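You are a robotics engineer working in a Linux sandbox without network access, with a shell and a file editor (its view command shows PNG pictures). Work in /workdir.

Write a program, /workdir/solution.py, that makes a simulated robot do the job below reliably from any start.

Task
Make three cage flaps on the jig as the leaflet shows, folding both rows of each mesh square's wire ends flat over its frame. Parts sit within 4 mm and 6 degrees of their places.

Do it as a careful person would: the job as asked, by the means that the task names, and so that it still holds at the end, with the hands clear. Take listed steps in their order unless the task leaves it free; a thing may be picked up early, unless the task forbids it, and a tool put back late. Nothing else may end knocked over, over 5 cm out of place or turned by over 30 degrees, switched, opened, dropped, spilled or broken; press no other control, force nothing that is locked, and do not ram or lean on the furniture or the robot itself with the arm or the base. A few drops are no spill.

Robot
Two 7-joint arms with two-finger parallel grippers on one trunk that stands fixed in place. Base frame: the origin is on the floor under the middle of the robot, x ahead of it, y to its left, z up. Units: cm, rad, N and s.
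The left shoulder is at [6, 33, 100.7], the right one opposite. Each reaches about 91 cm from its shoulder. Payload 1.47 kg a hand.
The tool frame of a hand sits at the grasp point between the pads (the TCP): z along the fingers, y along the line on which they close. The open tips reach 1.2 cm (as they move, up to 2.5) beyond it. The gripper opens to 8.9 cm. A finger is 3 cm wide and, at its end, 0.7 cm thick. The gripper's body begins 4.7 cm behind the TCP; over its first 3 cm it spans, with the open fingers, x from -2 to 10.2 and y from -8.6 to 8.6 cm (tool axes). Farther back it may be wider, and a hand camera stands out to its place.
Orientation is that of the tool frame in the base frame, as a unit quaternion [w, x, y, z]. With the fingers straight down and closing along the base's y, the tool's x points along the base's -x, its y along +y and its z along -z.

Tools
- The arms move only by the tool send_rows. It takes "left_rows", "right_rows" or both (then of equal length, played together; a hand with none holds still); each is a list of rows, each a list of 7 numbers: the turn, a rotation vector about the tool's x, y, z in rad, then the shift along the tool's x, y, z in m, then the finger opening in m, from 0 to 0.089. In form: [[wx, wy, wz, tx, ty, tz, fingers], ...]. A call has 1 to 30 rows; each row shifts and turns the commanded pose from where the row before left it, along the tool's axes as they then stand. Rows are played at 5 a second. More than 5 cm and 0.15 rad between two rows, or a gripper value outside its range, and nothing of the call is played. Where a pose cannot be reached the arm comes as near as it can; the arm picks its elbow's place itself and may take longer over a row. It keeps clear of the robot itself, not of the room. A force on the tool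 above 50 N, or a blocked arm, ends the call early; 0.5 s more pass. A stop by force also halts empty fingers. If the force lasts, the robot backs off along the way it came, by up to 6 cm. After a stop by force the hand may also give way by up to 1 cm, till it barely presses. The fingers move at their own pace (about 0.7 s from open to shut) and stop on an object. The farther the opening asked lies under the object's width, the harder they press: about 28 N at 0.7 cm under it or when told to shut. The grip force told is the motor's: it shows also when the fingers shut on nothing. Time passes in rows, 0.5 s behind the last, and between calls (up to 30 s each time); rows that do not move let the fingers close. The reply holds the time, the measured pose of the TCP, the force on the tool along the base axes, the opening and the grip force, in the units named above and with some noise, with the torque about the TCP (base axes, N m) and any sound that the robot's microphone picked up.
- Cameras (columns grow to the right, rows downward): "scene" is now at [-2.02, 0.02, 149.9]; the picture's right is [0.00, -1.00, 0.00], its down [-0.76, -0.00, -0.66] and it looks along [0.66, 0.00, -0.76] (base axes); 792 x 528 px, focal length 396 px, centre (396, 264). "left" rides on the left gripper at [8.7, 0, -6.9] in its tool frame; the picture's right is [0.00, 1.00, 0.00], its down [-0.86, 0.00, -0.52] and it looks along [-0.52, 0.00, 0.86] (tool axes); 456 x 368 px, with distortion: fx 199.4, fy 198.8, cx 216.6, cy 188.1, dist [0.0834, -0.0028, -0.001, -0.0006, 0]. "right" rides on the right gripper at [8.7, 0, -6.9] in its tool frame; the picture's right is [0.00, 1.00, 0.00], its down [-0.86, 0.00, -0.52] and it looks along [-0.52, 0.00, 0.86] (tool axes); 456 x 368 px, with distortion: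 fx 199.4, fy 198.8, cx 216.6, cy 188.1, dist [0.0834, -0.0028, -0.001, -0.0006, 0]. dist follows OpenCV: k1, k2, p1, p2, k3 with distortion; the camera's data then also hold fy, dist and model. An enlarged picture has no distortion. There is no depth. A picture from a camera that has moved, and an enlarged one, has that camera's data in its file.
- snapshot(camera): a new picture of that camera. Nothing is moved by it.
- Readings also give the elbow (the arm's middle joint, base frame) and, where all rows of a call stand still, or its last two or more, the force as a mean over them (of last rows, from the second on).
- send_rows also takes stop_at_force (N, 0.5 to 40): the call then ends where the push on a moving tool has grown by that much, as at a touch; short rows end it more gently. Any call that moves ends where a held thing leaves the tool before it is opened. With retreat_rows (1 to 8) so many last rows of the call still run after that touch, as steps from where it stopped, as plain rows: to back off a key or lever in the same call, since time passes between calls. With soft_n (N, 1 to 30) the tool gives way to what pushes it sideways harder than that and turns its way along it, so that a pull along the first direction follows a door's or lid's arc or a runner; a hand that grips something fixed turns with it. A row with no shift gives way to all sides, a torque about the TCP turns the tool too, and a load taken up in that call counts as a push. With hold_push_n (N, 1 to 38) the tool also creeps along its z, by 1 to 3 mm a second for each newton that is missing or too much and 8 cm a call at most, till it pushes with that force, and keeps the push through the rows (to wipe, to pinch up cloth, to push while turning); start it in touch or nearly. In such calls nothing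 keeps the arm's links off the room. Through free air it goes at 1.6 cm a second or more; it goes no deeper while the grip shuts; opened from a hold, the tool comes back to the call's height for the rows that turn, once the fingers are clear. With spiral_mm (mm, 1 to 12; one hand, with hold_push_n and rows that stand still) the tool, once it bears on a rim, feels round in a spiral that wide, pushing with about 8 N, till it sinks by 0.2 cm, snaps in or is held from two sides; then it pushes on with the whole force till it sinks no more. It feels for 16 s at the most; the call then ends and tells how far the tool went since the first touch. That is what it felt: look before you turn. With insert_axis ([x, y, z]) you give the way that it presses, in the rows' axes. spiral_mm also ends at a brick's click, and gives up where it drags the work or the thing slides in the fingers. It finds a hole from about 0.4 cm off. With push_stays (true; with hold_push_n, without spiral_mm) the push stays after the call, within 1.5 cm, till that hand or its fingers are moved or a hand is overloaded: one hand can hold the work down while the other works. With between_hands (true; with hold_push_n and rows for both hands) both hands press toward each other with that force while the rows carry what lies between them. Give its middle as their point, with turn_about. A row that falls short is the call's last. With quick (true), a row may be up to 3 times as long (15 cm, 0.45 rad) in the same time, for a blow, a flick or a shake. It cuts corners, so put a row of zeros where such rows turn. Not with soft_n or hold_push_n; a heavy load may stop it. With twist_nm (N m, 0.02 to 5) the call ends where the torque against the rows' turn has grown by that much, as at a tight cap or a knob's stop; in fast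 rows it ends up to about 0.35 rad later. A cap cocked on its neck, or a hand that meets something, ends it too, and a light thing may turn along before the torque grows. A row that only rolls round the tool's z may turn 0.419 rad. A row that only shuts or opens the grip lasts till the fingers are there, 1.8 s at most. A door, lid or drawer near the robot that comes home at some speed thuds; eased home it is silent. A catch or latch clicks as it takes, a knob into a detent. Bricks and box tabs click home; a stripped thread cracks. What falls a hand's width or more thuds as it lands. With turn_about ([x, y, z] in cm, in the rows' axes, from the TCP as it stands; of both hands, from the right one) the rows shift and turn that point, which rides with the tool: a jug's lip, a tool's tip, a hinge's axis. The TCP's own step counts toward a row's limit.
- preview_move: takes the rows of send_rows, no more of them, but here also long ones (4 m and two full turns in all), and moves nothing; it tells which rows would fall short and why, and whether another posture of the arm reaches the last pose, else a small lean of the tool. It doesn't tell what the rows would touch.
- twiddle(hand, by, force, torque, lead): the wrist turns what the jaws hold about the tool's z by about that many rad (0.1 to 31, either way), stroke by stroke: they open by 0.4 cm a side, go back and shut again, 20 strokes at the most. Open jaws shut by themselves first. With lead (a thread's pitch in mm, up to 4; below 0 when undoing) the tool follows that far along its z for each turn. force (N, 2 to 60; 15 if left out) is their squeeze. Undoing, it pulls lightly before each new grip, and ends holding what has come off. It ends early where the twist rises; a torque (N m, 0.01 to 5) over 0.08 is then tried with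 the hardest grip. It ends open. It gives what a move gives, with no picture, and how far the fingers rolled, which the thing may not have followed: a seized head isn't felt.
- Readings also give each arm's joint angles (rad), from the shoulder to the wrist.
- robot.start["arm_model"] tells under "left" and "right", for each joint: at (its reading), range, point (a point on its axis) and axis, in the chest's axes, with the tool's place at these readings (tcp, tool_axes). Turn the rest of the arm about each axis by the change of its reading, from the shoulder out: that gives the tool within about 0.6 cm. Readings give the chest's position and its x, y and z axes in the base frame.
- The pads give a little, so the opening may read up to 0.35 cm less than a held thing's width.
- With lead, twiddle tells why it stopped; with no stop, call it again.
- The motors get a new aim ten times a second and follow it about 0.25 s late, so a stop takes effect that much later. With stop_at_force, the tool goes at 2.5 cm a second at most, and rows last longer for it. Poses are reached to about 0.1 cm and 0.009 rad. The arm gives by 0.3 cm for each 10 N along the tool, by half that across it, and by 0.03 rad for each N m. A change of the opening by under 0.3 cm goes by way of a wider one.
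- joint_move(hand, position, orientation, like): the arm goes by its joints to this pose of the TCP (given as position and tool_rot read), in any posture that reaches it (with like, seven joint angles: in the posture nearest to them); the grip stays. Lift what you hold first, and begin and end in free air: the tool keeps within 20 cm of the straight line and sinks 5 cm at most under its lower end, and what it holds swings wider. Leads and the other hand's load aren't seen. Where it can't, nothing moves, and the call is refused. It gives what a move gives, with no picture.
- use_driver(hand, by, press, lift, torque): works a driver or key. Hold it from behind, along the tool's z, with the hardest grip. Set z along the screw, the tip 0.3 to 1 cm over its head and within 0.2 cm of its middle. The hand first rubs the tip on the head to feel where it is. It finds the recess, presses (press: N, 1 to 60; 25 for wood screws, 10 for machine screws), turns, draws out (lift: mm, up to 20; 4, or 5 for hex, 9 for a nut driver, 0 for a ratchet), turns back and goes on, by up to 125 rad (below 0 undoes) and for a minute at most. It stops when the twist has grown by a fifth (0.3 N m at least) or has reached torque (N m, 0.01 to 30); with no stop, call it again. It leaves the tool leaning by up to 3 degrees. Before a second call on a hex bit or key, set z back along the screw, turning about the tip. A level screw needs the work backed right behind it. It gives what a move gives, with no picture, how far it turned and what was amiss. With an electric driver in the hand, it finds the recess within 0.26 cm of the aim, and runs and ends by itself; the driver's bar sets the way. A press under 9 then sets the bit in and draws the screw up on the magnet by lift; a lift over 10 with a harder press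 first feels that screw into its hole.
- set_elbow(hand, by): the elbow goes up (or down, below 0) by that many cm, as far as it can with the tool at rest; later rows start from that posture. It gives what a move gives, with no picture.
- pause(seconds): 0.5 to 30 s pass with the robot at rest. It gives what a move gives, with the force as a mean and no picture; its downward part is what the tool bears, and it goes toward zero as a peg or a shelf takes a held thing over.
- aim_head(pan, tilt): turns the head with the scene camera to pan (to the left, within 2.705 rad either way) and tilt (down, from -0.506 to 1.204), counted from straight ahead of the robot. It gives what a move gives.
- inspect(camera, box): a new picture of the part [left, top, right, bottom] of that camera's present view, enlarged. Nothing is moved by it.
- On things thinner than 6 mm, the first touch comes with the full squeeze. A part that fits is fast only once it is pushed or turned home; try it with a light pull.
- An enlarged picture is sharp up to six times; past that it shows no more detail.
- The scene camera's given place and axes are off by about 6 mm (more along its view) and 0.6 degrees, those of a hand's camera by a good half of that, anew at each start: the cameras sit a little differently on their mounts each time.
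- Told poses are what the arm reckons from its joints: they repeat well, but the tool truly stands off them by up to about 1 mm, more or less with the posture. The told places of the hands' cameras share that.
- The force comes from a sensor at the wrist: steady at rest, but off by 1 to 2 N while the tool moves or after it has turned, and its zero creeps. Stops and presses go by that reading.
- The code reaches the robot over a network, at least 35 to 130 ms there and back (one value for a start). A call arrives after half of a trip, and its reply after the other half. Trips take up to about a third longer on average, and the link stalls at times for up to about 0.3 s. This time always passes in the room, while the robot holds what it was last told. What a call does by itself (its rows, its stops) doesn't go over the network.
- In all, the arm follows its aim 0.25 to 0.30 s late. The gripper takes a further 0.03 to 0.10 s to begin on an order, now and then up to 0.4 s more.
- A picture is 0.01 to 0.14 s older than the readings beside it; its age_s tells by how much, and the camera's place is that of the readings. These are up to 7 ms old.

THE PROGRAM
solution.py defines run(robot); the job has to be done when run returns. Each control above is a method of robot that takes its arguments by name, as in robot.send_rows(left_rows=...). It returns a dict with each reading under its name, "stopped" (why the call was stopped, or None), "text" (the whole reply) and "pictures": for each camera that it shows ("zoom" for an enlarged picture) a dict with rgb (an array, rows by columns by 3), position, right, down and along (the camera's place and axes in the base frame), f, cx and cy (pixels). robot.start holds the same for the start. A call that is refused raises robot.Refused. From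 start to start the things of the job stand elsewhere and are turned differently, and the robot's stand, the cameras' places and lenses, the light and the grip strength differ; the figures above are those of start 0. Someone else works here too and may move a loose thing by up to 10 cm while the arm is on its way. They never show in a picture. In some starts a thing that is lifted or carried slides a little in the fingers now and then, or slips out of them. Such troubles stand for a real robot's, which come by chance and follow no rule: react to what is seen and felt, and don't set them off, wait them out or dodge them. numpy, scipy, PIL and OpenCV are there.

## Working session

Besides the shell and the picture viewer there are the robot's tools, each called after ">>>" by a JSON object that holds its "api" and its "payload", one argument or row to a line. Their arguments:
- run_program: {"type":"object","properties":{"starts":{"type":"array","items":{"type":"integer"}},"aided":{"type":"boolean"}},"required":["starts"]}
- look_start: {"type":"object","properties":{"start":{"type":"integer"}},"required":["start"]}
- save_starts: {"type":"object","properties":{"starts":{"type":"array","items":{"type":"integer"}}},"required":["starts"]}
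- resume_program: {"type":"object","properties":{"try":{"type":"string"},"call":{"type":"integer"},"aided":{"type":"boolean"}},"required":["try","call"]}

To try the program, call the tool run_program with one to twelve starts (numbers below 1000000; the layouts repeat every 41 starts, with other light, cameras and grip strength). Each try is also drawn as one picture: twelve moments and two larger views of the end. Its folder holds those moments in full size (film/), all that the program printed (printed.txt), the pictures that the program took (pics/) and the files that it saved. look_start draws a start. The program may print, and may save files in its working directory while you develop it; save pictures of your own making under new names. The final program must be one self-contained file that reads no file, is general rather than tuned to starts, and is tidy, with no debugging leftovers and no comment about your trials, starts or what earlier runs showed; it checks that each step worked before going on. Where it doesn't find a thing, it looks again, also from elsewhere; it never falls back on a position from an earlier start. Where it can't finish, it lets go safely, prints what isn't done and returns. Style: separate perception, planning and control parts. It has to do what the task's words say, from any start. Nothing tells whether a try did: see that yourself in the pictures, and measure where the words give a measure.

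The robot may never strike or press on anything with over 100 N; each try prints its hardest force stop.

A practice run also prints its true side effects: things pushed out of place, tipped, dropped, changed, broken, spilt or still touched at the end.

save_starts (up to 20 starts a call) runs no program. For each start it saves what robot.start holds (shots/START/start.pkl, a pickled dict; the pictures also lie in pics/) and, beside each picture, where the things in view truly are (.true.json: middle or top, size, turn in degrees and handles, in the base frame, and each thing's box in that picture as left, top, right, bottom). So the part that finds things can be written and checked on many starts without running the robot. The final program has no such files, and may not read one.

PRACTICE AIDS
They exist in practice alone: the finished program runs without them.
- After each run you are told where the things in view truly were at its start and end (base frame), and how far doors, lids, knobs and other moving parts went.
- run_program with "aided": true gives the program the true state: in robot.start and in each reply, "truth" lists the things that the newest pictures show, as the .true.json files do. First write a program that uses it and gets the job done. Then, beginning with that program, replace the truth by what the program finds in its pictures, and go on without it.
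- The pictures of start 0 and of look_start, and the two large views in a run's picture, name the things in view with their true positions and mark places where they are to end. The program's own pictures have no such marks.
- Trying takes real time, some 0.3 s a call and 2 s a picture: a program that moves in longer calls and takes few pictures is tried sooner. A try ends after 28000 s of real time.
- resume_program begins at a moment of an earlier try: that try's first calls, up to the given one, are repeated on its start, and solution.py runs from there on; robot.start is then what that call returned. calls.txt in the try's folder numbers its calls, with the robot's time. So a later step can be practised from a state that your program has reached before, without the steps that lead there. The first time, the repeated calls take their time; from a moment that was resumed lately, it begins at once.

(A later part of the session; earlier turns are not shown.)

```bash
cd /workdir; ls; ls dev src; wc -l src/*.py; cat dev/build.sh; cat src/p1_drawings.py
```

```text
__pycache__
dev
pics
runs
shots
solution.py
src
start0
dev:
ba.py
base.py
build.sh
e1.py
e10.py
e11.py
e2.py
e3.py
e4.py
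e5.py
e6.py
e7.py
e8.py
e9.py
few.py
hooks.py
layouts.pkl
lib.py
mont.py
mounts.pkl
v.py
vis.py

src:
p1_drawings.py
p2_perception.py
p3_planning.py
p4_control.py
p5_job.py
  152 src/p1_drawings.py
  334 src/p2_perception.py
  202 src/p3_planning.py
  124 src/p4_control.py
  401 src/p5_job.py
 1213 total
#!/bin/bash
# build.sh [extra dev files]: solution.py = src + extras
cd /workdir; cat src/p*.py "$@" > solution.py; python3 -m py_compile solution.py
"""Makes three cage flaps on the jig: meshes over the pegs, frames on the meshes, then both
rows of wire ends of every mesh folded flat over its frame.

The file has five parts: drawings, perception, planning, control and the job itself.
Lengths are in cm and angles in degrees. A pose is a 4 x 4 matrix.
"""
import functools
import itertools
from dataclasses import dataclass, field

import cv2
import numpy as np
from numpy.linalg import inv, norm
from scipy import fft, ndimage
from scipy.spatial.transform import Rotation


# ======================================================================================
# Geometry helpers
# ======================================================================================

def pose(x=0.0, y=0.0, z=0.0, yaw=0.0, pitch=0.0, roll=0.0):
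    return join([x, y, z], Rotation.from_euler("ZYX", [yaw, pitch, roll], degrees=True).as_matrix())


def join(position, axes):
    result = np.eye(4)
    result[:3, :3], result[:3, 3] = axes, position
    return result


def apply(place, points):
    return np.asarray(points, float) @ place[:3, :3].T + place[:3, 3]


def shifted(place, step):
    return join(place[:3, 3] + step, place[:3, :3])


def raised(place, height):
    return shifted(place, [0, 0, height])


def yaw_of(place):
    return np.degrees(np.arctan2(place[1, 0], place[0, 0]))


def tilt_of(place):
    return np.degrees(np.arccos(min(1.0, abs(place[2, 2]))))


def turn_between(start, end):
    """The rotation vector (rad, base axes) that takes one pose's axes to the other's."""
    return Rotation.from_matrix(end[:3, :3] @ start[:3, :3].T).as_rotvec()


def apart(one, other):
    """The distance and the angle between two poses."""
    return norm(one[:3, 3] - other[:3, 3]), np.degrees(norm(turn_between(one, other)))


def unit(vectors):
    return vectors / np.maximum(norm(vectors, axis=-1, keepdims=True), 1e-12)


def wrap(angle):
    return (angle + 180) % 360 - 180


def spread(lines, step):
    """Points about `step` apart along polylines, and the direction of the line at each."""
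    points, directions = [], []
    for line in lines:
        line = np.asarray(line, float)
        for a, b in zip(line, line[1:]):
            count = max(1, round(norm(b - a) / step))
            points += [a + (b - a) * (i + 0.5) / count for i in range(count)]
            directions += [b - a] * count
    return np.array(points), unit(np.array(directions))


def corners(*spans):
    return np.array(list(itertools.product(*spans)), float)


# ======================================================================================
# Drawings: the shapes of the parts, the work board and the hand
# ======================================================================================
# A station is one block of the jig. Its origin is on the block's top between the two big
# pegs, x points to the back rail, y to the left. Both parts are drawn as they lie on it.

SIDES = (1, -1)
MESH_PITCH = 1.26
MESH_LINES = (np.arange(6) - 2.5) * MESH_PITCH
MESH_WIRE, FRAME_WIRE = 0.06, 0.11          # radii
ROW_Y, ROW_KNEE, PRONG = 3.6, 0.5, 0.8      # a row's place, where it bends, its length above that
LEG_Y = 3.33
FRAME_SEAT = 0.3                            # height of the frame's wire over the block

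MESH_GRID = ([[(x, y, 0.13) for x in (-4, *MESH_LINES, 4)] for y in MESH_LINES]
             + [[(x, y, 0.06) for y in MESH_LINES] for x in MESH_LINES])
HALF_U = [(-5.74, 0), (-5.66, 0.9), (-5.46, 2.05), (-5.1, 2.75), (-4.6, 3.15), (-4.0, LEG_Y), (3.85, LEG_Y)]
SHORT_TAIL, LONG_TAIL = [(7.6, -6.2)], [(5.6, 4.73), (20.05, 6.76)]
FRAME_LINE = [(x, y, 0) for x, y in SHORT_TAIL + [(x, -y) for x, y in HALF_U[:0:-1]] + HALF_U + LONG_TAIL]


def row_lines(side, angle, start=0.0):
    """The six wire ends of one row, folded inward by `angle`."""
    way = np.array([0, -side * np.sin(np.radians(angle)), np.cos(np.radians(angle))])
    return [[(x, side * ROW_Y, ROW_KNEE) + way * k for k in (start, PRONG)] for x in MESH_LINES]


def post(x, radius, shoulder, top_radius, top):
    """The corners of a round peg with a pointed top."""
    turns = np.linspace(0, 2 * np.pi, 16, endpoint=False)
    return np.array([(x + r * np.cos(t), r * np.sin(t), z) for t in turns
                     for r, z in ((radius, 0), (radius, shoulder), (top_radius, top))])


BLOCK = corners((-7.02, 4.24), (-3.85, 3.85), (-1.8, 0))
BLOCK_TOP = BLOCK[1::2]
POSTS = ([post(x, 0.447, 0.51, 0.18, 0.82) for x in (-2.52, 2.52)]
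         + [post(x, 0.254, 0.55, 0.15, 0.8) for x in (-6.31, -5.15)])

# The bench's origin is on the work board under the middle station, with that station's axes.
STATIONS = [pose(0, y, 3.0) for y in (0, 12.5, -12.5)]
PLATE = corners((-7.98, 15.02), (-19.05, 20.45), (0, 1.2))
BACK_RAIL = corners((12.3, 13.6), (-10.2, 19.6), (1.2, 3.2))
TABLE_LEVEL, RACK_LEVEL = -1.2, 2.0
TABLE = corners((-15, 45), (-56.5, 80), (TABLE_LEVEL,))
FIXTURES = ([corners((-13.5, 40.5), (-44, 44), (0,)), PLATE, BACK_RAIL]
            + [corners(x, y, (1.2,)) for x in ((-9.3, -6), (13, 16.3)) for y in ((18.4, 21.8), (-20.4, -17))]
            + [corners((x - 0.45, x + 0.45), y, (RACK_LEVEL,))
               for x in (4.0, 9.4, 17.75) for y in ((32.7, 44.1), (-43.4, -20.3))]
            + [apply(station, solid) for station in STATIONS for solid in (BLOCK, *POSTS)])
LEAFLET = [corners((21 + 0.73 * z, 41), (-17, 25.6), (z + 1,)) for z in range(27)]


def tip_reach(opening):
    """How far the finger tips reach beyond the TCP; the fingers swing on links."""
    return np.sqrt(5.5 ** 2 - (opening / 2 - 0.9) ** 2) - 3.004


def finger_solids(opening):
    """Convex solids, in the tool frame, that generously cover what a hand camera sees of its hand."""
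    tip, pad = tip_reach(opening), opening / 2
    finger = [corners((-1.6, 1.6), (pad - 0.08, pad + 0.8), (tip + 0.05, tip - 4.5)),
              corners((-1.2, 1.2), (pad, pad + 1.3), (tip - 1.0, tip - 4.5)),
              np.r_[corners((-1.7, 1.7), (pad, pad + 1.8), (tip - 4.0, tip - 5.5)),
                    corners((-1.7, 1.7), (1.0, 7.0), (-5.0,))]]
    palm = corners((-2, 3.2), (-8.6, 8.6), (-4.6, -5.5))
    return [solid * [1, side, 1] for solid in finger for side in SIDES] + [palm]
```

```bash
cd /workdir; cat src/p2_perception.py
```

```text
# ======================================================================================
# Perception: drawings are matched against colour cues in calibrated pictures
# ======================================================================================

# Each cue is high on one material; beside it stands the least contrast that counts.
CUES = {
    "mesh": (lambda r, g, b: np.log(g) - 2 * np.log(r), 0.22),
    "steel": (lambda r, g, b: (b - np.median(b / g) * g)
              / cv2.GaussianBlur(np.maximum(r, g), (0, 0), 6), 0.05),
    "plate": (lambda r, g, b: np.log(r / g), 0.12),
    "block": (lambda r, g, b: np.log(g / r), 0.12),
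    "top": (lambda r, g, b: 2 * np.log(g) - np.log(r), 0.2),
    "brass": (lambda r, g, b: np.log(g / b), 0.2),
    "finger": (lambda r, g, b: -(r + g) / np.percentile(r + g, 80), 0.1),
}


class View:
    """One picture without distortion, with its camera and the parts that fingers hide."""

    def __init__(self, picture, mount_error=(0, 0, 0), screens=()):
        self.rgb = np.asarray(picture["rgb"], np.float32) + 8
        self.axes = np.array([picture["right"], picture["down"], picture["along"]], float)
        self.origin = np.asarray(picture["position"], float) + np.dot(mount_error, self.axes)
        self.focal = picture["f"]
        self.centre = np.array([picture["cx"], picture["cy"]]) - 0.5
        self.cues = {}
        self.clear = np.pad(np.ones(np.subtract(self.rgb.shape[:2], 8), np.uint8), 4)
        for solid in screens:
            cv2.fillConvexPoly(self.clear, cv2.convexHull(self.pixels(solid).astype(np.int32)), 0)

    def depth(self, points):
        return (points - self.origin) @ self.axes[2]

    def pixels(self, points):
        seen = (points - self.origin) @ self.axes.T
        return seen[..., :2] / np.maximum(seen[..., 2:], 0.5) * self.focal + self.centre

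    def rays(self, pixels):
        return np.c_[(pixels - self.centre) / self.focal, np.ones(len(pixels))] @ self.axes

    def cue(self, name):
        if name not in self.cues:
            image = CUES[name][0](*np.moveaxis(self.rgb, 2, 0)).astype(np.float32)
            self.cues[name] = cv2.GaussianBlur(image, (0, 0), 0.8)
        return self.cues[name]

    def shows(self, points):
        return sample(self.clear, self.pixels(points), cv2.BORDER_CONSTANT) > 0


def sample(image, pixels, border=cv2.BORDER_REPLICATE):
    grid = np.clip(pixels, -9, 9999).astype(np.float32).reshape(len(pixels), -1, 2)
    return cv2.remap(image, grid, None, cv2.INTER_LINEAR, borderMode=border).reshape(pixels.shape[:-1])


@dataclass
class Marks:
    """Points on the wires (radius above 0) or on the outline of a thing."""
    cue: str
    points: np.ndarray
    directions: np.ndarray
    radius: float = 0.0


@dataclass
class Match:
    """A fitted pose, with how many of the marks were in view and how many were found."""
    place: np.ndarray
    seen: int
    found: int

    @property
    def share(self):
        return self.found / max(self.seen, 1)

    @property
    def merit(self):
        return 2 * self.found - self.seen


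def outlines(view, place, solids, cue, step):
    """Marks on the outlines that convex solids have in this view."""
    rings = []
    for solid in solids:
        points = apply(place, solid)
        if view.depth(points).min() > 2:
            order = cv2.convexHull(view.pixels(points).astype(np.float32), returnPoints=False)[:, 0]
            rings.append(solid[[*order, order[0]]])
    return [Marks(cue, *spread(rings, step))] if rings else []


def contrast(view, marks, place, reach):
    """Scans across every mark. Gives the scanned pixels, their offsets in cm, the lines'
    directions in the picture, and at each pixel a smooth and a strict measure of contrast."""
    points = apply(place, marks.points)
    pixels = view.pixels(points)
    along = unit(view.pixels(points + 0.01 * marks.directions @ place[:3, :3].T) - pixels)
    shown = view.shows(points)
    scale = view.focal / max(np.median(view.depth(points[shown] if shown.any() else points)), 5)
    flank = round(2 * (marks.radius * scale + (2.5 if marks.radius else 1.5)))
    count = int(2 * reach * scale) + 2 + flank
    steps = np.arange(-count, count + 1) / 2
    scan = pixels[:, None] + steps[:, None] * (along[:, ::-1] * [1, -1])[:, None]
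    levels = ndimage.gaussian_filter1d(sample(view.cue(marks.cue), scan), 0.1 + marks.radius * scale)
    before, middle, after = levels[:, :-2 * flank], levels[:, flank:-flank], levels[:, 2 * flank:]
    smooth = middle - (before + after) / 2 if marks.radius else before - after
    strict = middle - np.maximum(before, after) if marks.radius else smooth
    return scan[:, flank:-flank], steps[flank:-flank] / scale, along, smooth, strict / CUES[marks.cue][1]


def trace(view, marks, place, reach):
    """Looks for each mark within `reach`. Gives the marks found, the normal of the plane
    through the camera on which each must lie, and the number of marks in view."""
    scan, offsets, along, smooth, strict = contrast(view, marks, place, reach)
    peaks = (smooth[:, 1:-1] >= smooth[:, :-2]) & (smooth[:, 1:-1] > smooth[:, 2:]) & (strict[:, 1:-1] > 1)
    worth = peaks * np.minimum(strict[:, 1:-1], 3) * np.exp(-(offsets[1:-1] / offsets[-1]) ** 2)
    shown = view.shows(apply(place, marks.points))
    hits = np.flatnonzero(shown & peaks.any(1))
    best = worth[hits].argmax(1) + 1
    low, top, high = (smooth[hits, best + k] for k in (-1, 0, 1))
    fraction = 0.5 * (high - low) / (2 * top - low - high)
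    pixels = scan[hits, best] + fraction[:, None] * (scan[hits, best + 1] - scan[hits, best])
    normals = unit(np.cross(view.rays(pixels), view.rays(pixels + along[hits])))
    return marks.points[hits], normals, int(shown.sum())


FREE = (3, 3, 3, 20, 20, 20)


def fit(view, drawing, guess, reach, slack=FREE, finest=0.08):
    """Pulls a drawing from a guessed pose onto the picture. `slack` tells how far the guess
    may be off, along and about the base axes; `drawing(view, pose)` gives lists of marks."""
    place = guess
    trust = 1 / np.maximum(np.r_[slack[:3], np.radians(slack[3:])], 1e-5) ** 2
    for span in (reach, *np.geomspace(reach, finest, 4), finest):
        traces = [trace(view, marks, place, span) for marks in drawing(view, place)]
        seen = sum(t[2] for t in traces)
        if sum(len(t[0]) for t in traces) < 6:
            return Match(guess, seen, 0)
        points, normals = (np.concatenate([t[k] for t in traces]) for k in (0, 1))
        for _ in range(3):
            moved = apply(place, points)
            misses = (normals * (moved - view.origin)).sum(1)
            weights = 1 / (0.04 + span / 4) ** 2 / (1 + (misses / (0.6 * span)) ** 2) ** 2
            slopes = np.c_[normals, np.cross(moved - place[:3, 3], normals)]
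            drift = np.r_[place[:3, 3] - guess[:3, 3], turn_between(guess, place)]
            step = -np.linalg.solve(slopes.T * weights @ slopes + np.diag(trust),
                                    slopes.T @ (weights * misses) + trust * drift)
            place = join(place[:3, 3] + step[:3], Rotation.from_rotvec(step[3:]).as_matrix() @ place[:3, :3])
    return Match(place, seen, len(points))


def top_view(view, cue, plane, size, cell):
    """The cue as seen square on to a plane, and which cells of it the picture shows."""
    x, y = (np.mgrid[:size, :size] - size // 2) * cell
    points = apply(plane, np.dstack([x, y, 0 * x]))
    blur = 0.4 * cell * view.focal / norm(plane[:3, 3] - view.origin)
    return sample(cv2.GaussianBlur(view.cue(cue), (0, 0), blur), view.pixels(points)), view.shows(points)


def ridges(image, level):
    """Thin bright lines as complex numbers: the strength, at twice the line's direction."""
    image = cv2.GaussianBlur(image, (0, 0), 1.0)
    xx, yy, xy = (cv2.Sobel(image, -1, *order) / 4 for order in ((0, 2), (2, 0), (1, 1)))
    line = (xx - yy) + 2j * xy
    strength = np.clip(np.minimum(abs(line), -(xx + yy)), 0, None)
    return line / (abs(line) + 1e-9) * np.tanh(strength / (0.5 * level))


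def search(images, planes, cell, points, weights, yaws, radius, count):
    """Slides a template of weighted points over top views, at every yaw. Complex weights
    stand for lines and turn with it. Gives the poses of the `count` best separate peaks."""
    size = images[0].shape[0]
    spectra = fft.fft2(np.array(images, np.complex64))
    inside = norm(np.mgrid[:size, :size] - size // 2, axis=0) * cell <= radius
    best, which = np.full((size, size), -np.inf), np.zeros((2, size, size))
    for yaw in yaws:
        template = np.zeros((size, size), np.complex64)
        cells = np.rint(apply(pose(yaw=yaw), points)[:, :2] / cell).astype(int)
        spin = np.exp(2j * np.radians(yaw)) if np.iscomplexobj(weights) else 1
        np.add.at(template, tuple(cells.T), weights * spin)
        scores = fft.ifft2(spectra * fft.fft2(template).conj()).real
        better = inside & (scores.max(0) > best)
        best[better] = scores[:, better].max(0)
        which[0, better], which[1, better] = scores[:, better].argmax(0), yaw
    peaks = np.argwhere(inside & (best == ndimage.maximum_filter(best, 25)))
    peaks = peaks[np.argsort(-best[tuple(peaks.T)])[:count]]
    return [planes[int(which[0, i, j])] @ pose((i - size // 2) * cell, (j - size // 2) * cell, 0, which[1, i, j])
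            for i, j in peaks]


def search_wires(view, marks, planes, yaws, radius, count):
    cell = 0.125
    near = norm(marks.points, axis=1) < 8
    points, directions = marks.points[near], marks.directions[near]
    size = fft.next_fast_len(int(2 * (radius + norm(points, axis=1).max()) / cell))
    tops = [top_view(view, marks.cue, plane @ pose(z=points[:, 2].mean()), size, cell) for plane in planes]
    images = [ridges(image, CUES[marks.cue][1]) * shown for image, shown in tops]
    return search(images, planes, cell, points, (directions[:, 0] + 1j * directions[:, 1]) ** 2,
                  yaws, radius, count)


GRID_MARKS = Marks("mesh", *spread(MESH_GRID, 0.55), MESH_WIRE)
FRAME_MARKS = Marks("steel", *spread([FRAME_LINE], 0.3), FRAME_WIRE)


def row_marks(side, angle):
    return Marks("mesh", *spread(row_lines(side, angle, 0.2), 0.2), MESH_WIRE)


def row_angles(view, place):
    """How far the left and the right row of a mesh are folded (None where a row does not show)."""
    angles, result = np.arange(-30, 108, 3), []
    for side in SIDES:
        scores = []
        for angle in angles:
            marks = Marks("mesh", *spread(row_lines(side, angle, 0.45), 0.1), MESH_WIRE)
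            smooth = contrast(view, marks, place, 0)[3]
            shown = view.shows(apply(place, marks.points))
            scores.append(np.tanh(smooth[shown, 2] / 1.5).sum() / max(shown.sum(), 8))
        scores = ndimage.gaussian_filter1d(scores, 1)
        result.append(int(angles[scores.argmax()]) if scores.max() > 0.15 else None)
    return result


def mesh_drawing(angles=(0, 0)):
    marks = [GRID_MARKS] + [row_marks(side, angle) for side, angle in zip(SIDES, angles)]
    return lambda view, place: marks


def grid_drawing(view, place):
    return [GRID_MARKS]


def frame_drawing(view, place):
    return [FRAME_MARKS]


def station_drawing(view, place):
    return outlines(view, place, [BLOCK_TOP], "top", 0.3) + outlines(view, place, POSTS, "brass", 0.2)


def jig_drawing(view, place):
    return (outlines(view, place, [apply(station, BLOCK) for station in STATIONS], "block", 0.8)
            + outlines(view, place, [PLATE], "plate", 0.8))


def finger_drawing(opening):
    tip, pad = tip_reach(opening), opening / 2
    edges = np.array([[(-0.9, pad, tip), (0.9, pad, tip)],
                      [(1.4, pad + 0.27, tip), (1.4, pad + 0.57, tip)],
                      [(1.5, pad + 0.7, tip - 0.3), (1.5, pad + 0.7, tip - 1.5)],
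                      [(-1.5, pad, tip - 2.2), (-1.5, pad, tip - 0.6)]])
    pieces = [np.linspace(*(edge * [1, side, 1])[::side], 9) for side in SIDES for edge in edges]
    marks = [Marks("finger", *spread(pieces, 1))]
    return lambda view, place: marks


def fit_mesh(view, guess, slack=FREE):
    """Fits a mesh. Its grid also fits a pitch aside or a quarter turned, so these are tried too."""
    drawing = mesh_drawing()
    best = fit(view, drawing, guess, 0.5, slack)
    moves = [pose(yaw=90)] + [pose(*step) for step in MESH_PITCH * np.r_[np.eye(2), -np.eye(2)]]
    while best.share > 0.35:
        rival = max((fit(view, drawing, best.place @ move, 0.2, slack) for move in moves),
                    key=lambda match: match.merit)
        if rival.merit <= best.merit + 4:
            break
        best = rival
    return best if best.found >= 45 and best.share >= 0.6 else None


def fit_frame(view, guess, slack=FREE):
    match = max((fit(view, frame_drawing, guess, reach, slack) for reach in (0.6, 1.5)),
                key=lambda match: match.merit)
    return match if match.found >= 40 and match.share >= 0.75 else None


def fit_station(view, guess):
    """Fits one block of the jig; if the guess is not close, from a ring of places around it too."""
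    slack = (2, 2, 2, 0.3, 0.3, 3)
    best = fit(view, station_drawing, guess, 0.6, slack)
    if best.share < 0.7:
        around = np.linspace(-3, 3, 6)
        best = max([best] + [fit(view, station_drawing, shifted(guess, step), 0.9, slack)
                             for step in corners(around, around, [0])], key=lambda match: match.found)
    return best if best.found >= 50 and best.share >= 0.55 else None


def find_parts(view, kind, planes, radius, count, slack=FREE):
    """All parts of a kind that lie near one of the planes, within `radius` of its origin."""
    marks, turn, fit_part = {"mesh": (GRID_MARKS, 90, fit_mesh), "frame": (FRAME_MARKS, 360, fit_frame)}[kind]
    guesses = search_wires(view, marks, planes, np.arange(0, turn, 3), radius, count)
    return distinct([fit_part(view, guess, slack) for guess in guesses])


def distinct(matches):
    """The matches, best first, without failures and without second sightings of one thing."""
    kept = []
    for match in sorted(filter(None, matches), key=lambda match: -match.merit):
        if all(apart(match.place, other.place)[0] > 4 for other in kept):
            kept.append(match)
    return kept


def guess_bench(view):
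    """The bench's rough pose from a wide picture: a red plate with three pale blocks on it."""
    def within(solid, margin):
        return ((points >= solid.min(0) - margin) & (points <= solid.max(0) + margin))[:, :2].all(1)

    points = corners(np.arange(-11, 19), np.arange(-22, 24), [0])
    blocks = np.any([within(apply(station, BLOCK), 0) for station in STATIONS], axis=0)
    red, rim = within(PLATE, 0) & ~blocks & ~within(BACK_RAIL, 1), ~within(PLATE, 0)
    weights = 2 * red / red.sum() - blocks / blocks.sum() - rim / rim.sum()
    sight = view.axes[2]
    planes = [pose(*(view.origin + sight * (z - view.origin[2]) / sight[2]), np.degrees(np.arctan2(*sight[1::-1])))
              for z in range(56, 101, 4)]
    images = [top_view(view, "plate", plane, 320, 0.5)[0] for plane in planes]
    images = [np.clip(image - np.median(image), -0.4, 0.4) for image in images]
    guesses = search(images, planes, 0.5, points, weights, np.arange(-75, 76, 5), 55, 3)
    matches = [fit(view, jig_drawing, guess @ pose(z=-2), 3, (6, 6, 6, 0, 0, 8), 0.35) for guess in guesses]
    best = max(matches, key=lambda match: match.found)
    return best.place if best.found > 100 else None


def mount_error(view, tool, opening):
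    """By how much a hand camera sits off its told place (its own axes), from its view of the fingers."""
    guesses = [shifted(tool, step @ view.axes) for step in corners((-0.5, 0, 0.5), (-0.5, 0, 0.5), (-1, 0, 1))]
    best = max((fit(view, finger_drawing(opening), guess, 0.7, (2, 2, 2, 0, 0, 0)) for guess in guesses),
               key=lambda match: match.found)
    return view.axes @ (tool - best.place)[:3, 3] if best.found >= 56 else None
```

```bash
cd /workdir; cat src/p3_planning.py src/p4_control.py
```

```text
# ======================================================================================
# Planning: which hand takes which part where, and how it holds it
# ======================================================================================

SHOULDERS = {"left": np.array([6, 33, 100.7]), "right": np.array([6, -33, 100.7])}
WRIST_BACK, WRIST_ASIDE = 24.7, 7.6         # where the wrist's centre is, from the TCP
LEAST_STRETCH, EASY_STRETCH, MOST_STRETCH = 16, 59, 63.8
CARRY_LEVEL, TRAVEL_LEVEL = 5.6, 11         # over the board: a carried part, the TCP on long moves


@dataclass(eq=False)
class Part:
    kind: str
    place: np.ndarray
    failed: list = field(default_factory=list)      # grasps that did not work on it

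    def wires(self):
        rows = [line for side in SIDES for line in row_lines(side, 0)]
        return apply(self.place, spread(MESH_GRID + rows if self.kind == "mesh" else [FRAME_LINE], 0.1)[0])


@dataclass(eq=False)
class Station:
    place: np.ndarray
    parts: dict = field(default_factory=dict)       # what is seated on it, by kind
    folded: bool = False


@dataclass(eq=False)
class Grasp:
    """Where the tool is, in the part's frame, as it shuts (`taken`) and afterwards (`held`)."""
    taken: np.ndarray
    held: np.ndarray
    width: float
    gape: float
    squeeze: float
    cost: float


@dataclass(eq=False)
class Transfer:
    part: Part
    station: Station
    hand: str
    grasp: Grasp
    seat: np.ndarray        # the part's pose on the station
    cost: float


def hand_pose(x, y, z, yaw=0.0, lean=0.0):
    """Fingers down and the camera toward `yaw`; `lean` swings the finger tips that way."""
    return pose(x, y, z, yaw, -lean, 180)


def grasps_at(spot, width, play, leans, rolls, cost):
    """Grasps with the lowest edge of the finger tips at `spot`, shutting along its y."""
    for flip, lean, roll in itertools.product((0, 180), leans, rolls):
        tool = hand_pose(0, 0, 1.5 * abs(np.sin(np.radians(lean))), flip, lean) @ pose(z=-tip_reach(width))
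        yield Grasp(spot @ pose(z=abs(roll) / 50, roll=roll) @ tool, spot @ tool, width, width + play,
                    max(0.0, width - 0.47), cost + abs(lean) / 25 + abs(roll) / 8)


def mesh_grasps():
    """Across both rows, else pinching one row. Such a pinch may roll outward: the mesh tips up."""
    leans = (0, 10, 20, 30, -10, -20)
    for x in (0, -MESH_PITCH, MESH_PITCH, -2 * MESH_PITCH, 2 * MESH_PITCH):
        yield from grasps_at(pose(x, 0, 0.15), 7.35, 0.95, leans, [0], x * x / 4)
        for side in SIDES:
            yield from grasps_at(pose(x, side * ROW_Y, 0.4), 0.1, 1.2, leans,
                                 -side * np.array([0, 8, 16]), 1.5 + x * x / 4)


def frame_grasps():
    """Across both legs, else pinching the long tail or a leg."""
    leans = (0, 10, 20, 30, 38, 45, -10)
    root, end = np.array(LONG_TAIL)
    way = unit(end - root)
    for depth, cost in ((0.45, 0), (0.2, 2.5)):
        for x in (-2.2, -1.4, -0.7, -0.25, 0.8, 2.0):
            yield from grasps_at(pose(x, 0, -depth), 6.88, 1.1, leans, [0], cost + abs(x) / 4)
            for side in SIDES:
                yield from grasps_at(pose(x, side * LEG_Y, -depth), 0.22, 1.3, leans[:3], [0], cost + 7 - side)
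        for along in (1.7, 3.5):
            spot = pose(*(root + along * way), -depth, np.degrees(np.arctan2(way[1], way[0])))
            yield from grasps_at(spot, 0.22, 1.3, leans[:4], [0], cost + 5 + along / 4)


GRASPS = {"mesh": list(mesh_grasps()), "frame": list(frame_grasps())}
SEATS = {"mesh": [pose(), pose(yaw=180)], "frame": [pose(z=FRAME_SEAT)]}


def posture(hand, tool):
    """The arm's stretch from shoulder to wrist, its heading, and the wrist's roll from straight."""
    line = apply(tool, [0, 0, -WRIST_BACK]) - SHOULDERS[hand]
    x, y, z = line @ tool[:3, :3]
    return np.hypot(np.hypot(x, y) - WRIST_ASIDE, z), *np.degrees(np.arctan2([line[1], y], [line[0], x]))


def strain(hand, tool):
    """A cost for holding the tool there; infinite out of reach."""
    stretch, _, roll = posture(hand, tool)
    if not LEAST_STRETCH < stretch < MOST_STRETCH or abs(roll) > 125:
        return np.inf
    return 0.25 * max(0, stretch - EASY_STRETCH) + (roll / 120) ** 2


def within_reach(hand, tool):
    """The pose, drawn toward the shoulder as far as needed."""
    while posture(hand, tool)[0] > MOST_STRETCH:
        tool = shifted(tool, 0.2 * unit(SHOULDERS[hand] - apply(tool, [0, 0, -WRIST_BACK])))
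    return tool


@functools.cache
def hand_points(opening):
    """Points on the lower surface of the hand, in the tool frame."""
    tip, pad = tip_reach(opening), opening / 2
    width = np.linspace(-1.5, 1.5, 13)
    half = np.r_[corners(width, pad + np.linspace(0, 0.7, 4), [tip]),
                 corners(width, [pad + 1.0, pad + 1.3], [tip - 0.6]),
                 corners((-1.5, 1.5), pad + np.linspace(0, 0.7, 3), tip - np.arange(0.3, 3, 0.4)),
                 corners(width[::3], [pad + 1.3, pad + 2.2], [tip - 4.0]),
                 corners((-2, 0, 2), np.linspace(0, 8.6, 12), [-4.7]),
                 corners(np.linspace(2, 11, 12), (0, 1.2, 2.4), [-4.9]),
                 corners((-5.5, 5.5), (0, 3, 6), (-9, -15, -22))]
    return np.r_[half, half * [1, -1, 1]]


class Terrain:
    """A height map of the bench with parts on it, to tell how much room the hand has."""
    CELL, CORNER, SHAPE = 0.1, np.array([-30, -70]), (750, 1500)

    def __init__(self, bench, parts=()):
        self.to_bench = inv(bench)
        heights = np.full(self.SHAPE, TABLE_LEVEL, np.float32)
        heights[:, :self.cells(TABLE)[1].min()] = 99            # a wall stands at the table's end
        for solid in FIXTURES + LEAFLET:
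            area = tuple(slice(span.min(), span.max() + 1) for span in self.cells(solid))
            heights[area] = np.maximum(heights[area], solid[:, 2].max())
        for part in parts:
            points = apply(self.to_bench, part.wires())
            np.maximum.at(heights, self.cells(points), points[:, 2] + 0.11)
        self.tight, self.roomy = (cv2.dilate(heights, cv2.getStructuringElement(cv2.MORPH_ELLIPSE, (n, n)))
                                  for n in (5, 11))

    def cells(self, points):
        index = np.rint((points[:, :2] - self.CORNER) / self.CELL).astype(int)
        return tuple(np.clip(index, 0, np.subtract(self.SHAPE, 1)).T)

    def gap(self, points, roomy=False):
        """How far the lowest of the points is over what lies under it."""
        points = apply(self.to_bench, points)
        return (points[:, 2] - (self.roomy if roomy else self.tight)[self.cells(points)]).min()

    def room(self, tool, *openings, roomy=False):
        return min(self.gap(apply(tool, hand_points(opening)), roomy) for opening in openings)


def plan_transfers(part, stations, terrain, hands=tuple(SHOULDERS)):
    """The best transfer of a part to each of the stations that it can be brought to."""
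    best = {}
    for grasp in GRASPS[part.kind]:
        tool = part.place @ grasp.taken
        able = {hand: max(strain(hand, tool), strain(hand, raised(tool, 2))) for hand in hands}
        if min(able.values()) == np.inf or terrain.room(tool, grasp.gape, grasp.width) < -0.25:
            continue
        cramped = terrain.room(tool, grasp.gape, grasp.width, roomy=True) < -0.25
        doubt = sum(abs(grasp.width - other.width) < 1 and apart(grasp.taken, other.taken)[0] < 3
                    for other in part.failed) + part.failed.count(grasp)
        for hand, station, seat in itertools.product(hands, stations, SEATS[part.kind]):
            cost = grasp.cost + 1.2 * cramped + doubt + able[hand] + strain(
                hand, raised(station.place @ seat @ grasp.held, 3))
            if cost < (best[station].cost if station in best else np.inf):
                best[station] = Transfer(part, station, hand, grasp, seat, cost)
    return best


def choose_transfer(options, stations, bench):
    """Pairs parts with stations at the least total cost and gives the transfer to make first:
    a part that lies on the jig, else the one for the middle station."""
    slots = list(stations) + [None] * len(options)
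    pairings = [[plans[station] for plans, station in zip(options, order) if station in plans]
                for order in itertools.permutations(slots, len(options))]
    chosen = min(pairings, key=lambda pairing: sum(transfer.cost - 100 for transfer in pairing))
    return min(chosen, key=lambda t: (not lies_on_jig(t.part, bench), stations.index(t.station)), default=None)


def lies_on_jig(part, bench):
    x, y, _ = apply(inv(bench), part.place[:3, 3])
    return abs(y) < 21 and -11 < x < 15


def viewpoint(hand, target, distance, terrain):
    """A free pose from which the hand's camera looks down on a point."""
    way = target - SHOULDERS[hand]
    tool = hand_pose(*target, np.degrees(np.arctan2(way[1], way[0])), 25)
    tool = within_reach(hand, raised(shifted(tool, -5 * unit(way * [1, 1, 0])), distance - 10))
    while terrain.room(tool, 8.9, roomy=True) < 3 and posture(hand, tool)[0] > LEAST_STRETCH + 2:
        tool = shifted(tool, -unit(way * [1, 1, 0]))
    return tool


# ======================================================================================
# Control: cameras and arms
# ======================================================================================

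WIDE_OPEN = 8.9


class Mishap(Exception):
    """A step went otherwise than planned; the job can go on after a new look."""


class Camera:
    """Takes enlarged pictures around given points."""

    def __init__(self, robot, name):
        self.robot, self.name = robot, name
        self.data = robot.snapshot(camera=name)["pictures"][name]
        self.place = join(self.data["position"], np.transpose([self.data[k] for k in ("right", "down", "along")]))
        self.size = np.array(self.data["rgb"].shape[1::-1])

    def picture(self, points=None, place=None):
        low, high = np.zeros(2), self.size
        if points is not None:
            seen = apply(inv(self.place if place is None else place), points)
            pixels = seen[:, :2] / np.maximum(seen[:, 2:], 1) * self.data["f"] + [self.data["cx"], self.data["cy"]]
            half = self.size * np.clip((np.ptp(pixels, axis=0) / self.size).max(), 1 / 6, 1) / 2
            middle = np.clip((pixels.min(0) + pixels.max(0)) / 2, half, self.size - half)
            low, high = middle - half, middle + half
        return self.robot.inspect(camera=self.name, box=np.r_[low, high].round().tolist())["pictures"]["zoom"]


class Arm:
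    """One arm. `aim` is its commanded pose, `tool` its measured one."""

    def __init__(self, robot, hand):
        self.robot, self.hand = robot, hand
        self.read(robot.pause(seconds=0.5))
        self.aim, self.asked = self.tool, min(self.opening, WIDE_OPEN)
        self.camera = Camera(robot, hand)
        self.mount = inv(self.tool) @ self.camera.place
        self.mount_error = None
        self.loaded = False

    def read(self, reply):
        w, *xyz = reply[self.hand + "_tool_rot"]
        self.tool = join(reply[self.hand + "_position"], Rotation.from_quat([*xyz, w]).as_matrix())
        self.opening = reply[self.hand + "_opening"]
        self.force = np.array(reply[self.hand + "_ft_force"])
        return reply["stopped"]

    def look(self, points):
        picture = self.camera.picture(points, self.tool @ self.mount)
        return View(picture, self.mount_error, [apply(self.tool, solid) for solid in finger_solids(self.opening)])

    def calibrate(self):
        """Finds how the camera sits on its mount; the fingers must be over something light."""
        self.grip(6.0)
        picture = self.camera.picture(corners((-2.5, 3), (-5, 5), (-0.5, 3)), self.mount)
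        self.mount_error = mount_error(View(picture), self.tool, self.opening)

    def swing(self, goal):
        """Goes by the joints, and ends with the elbow up and the wrist unwound."""
        _, heading, roll = np.radians(posture(self.hand, goal)) * (-1 if self.hand == "left" else 1)
        x, y, z, w = Rotation.from_matrix(goal[:3, :3]).as_quat().tolist()
        stopped = self.read(self.robot.joint_move(
            hand=self.hand, position=goal[:3, 3].tolist(), orientation=[w, x, y, z],
            like=[float(heading), 0.5, 0.0, 1.4, 0.0, 1.2, float(-roll)]))
        self.aim = self.tool if stopped else goal
        if stopped:
            raise Mishap(stopped)

    def play(self, steps, **options):
        """Sends (pose, opening) steps as one call. Gives why it was stopped, or None."""
        rows, start = [], self.aim
        for goal, opening in steps:
            change = inv(self.aim) @ goal
            rows.append(np.r_[Rotation.from_matrix(change[:3, :3]).as_rotvec(),
                              change[:3, 3] / 100, min(opening / 100, 0.089)].tolist())
            self.aim, self.asked = goal, opening
        stopped = self.read(self.robot.send_rows(**{self.hand + "_rows": rows}, **options))
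        if stopped:
            self.aim = self.tool
        return stopped

    def move(self, goal, pace=3.0, touch=None):
        """Goes straight, `pace` cm a row. With `touch` (N) it ends at a contact and says so."""
        for _ in range(4):
            start, way, turn = self.aim, (goal - self.aim)[:3, 3], turn_between(self.aim, goal)
            count = int(np.clip(np.ceil(max(norm(way) / pace, norm(turn) / 0.12)), 1, 29))
            shares = np.arange(1, count + 1) / count
            if norm(way) / count > 0.5:         # a short last row brings the arm closer to its goal
                shares = np.r_[shares * (1 - 0.25 / norm(way)), 1]
            steps = [(join(start[:3, 3] + k * way, Rotation.from_rotvec(k * turn).as_matrix() @ start[:3, :3]),
                      self.asked) for k in shares]
            stopped = self.play(steps, **({"stop_at_force": touch} if touch else {}))
            if not stopped:
                return False
            if "held thing" not in stopped and touch:
                return True
            if "held thing" not in stopped or self.loaded:
                break
        raise Mishap(stopped)

    def settle(self, goal, pace=2.0):
        """Goes to a pose in free air and makes sure that the tool is there."""
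        self.move(goal, pace)
        for _ in range(2):
            distance, angle = apart(self.tool, goal)
            if distance < 0.13 and angle < 0.7:
                return
            self.aim = self.tool
            self.play([(raised(goal, 0.3), self.asked), (goal, self.asked)])
        if apart(self.tool, goal)[0] > 0.35:
            raise Mishap("the arm falls short of its goal")

    def grip(self, opening):
        for _ in range(2):
            if not self.play([(self.aim, opening)] * 2):
                return

    def holds(self, width):
        return -min(0.35, 0.6 * width) < self.opening - width < 0.35
```

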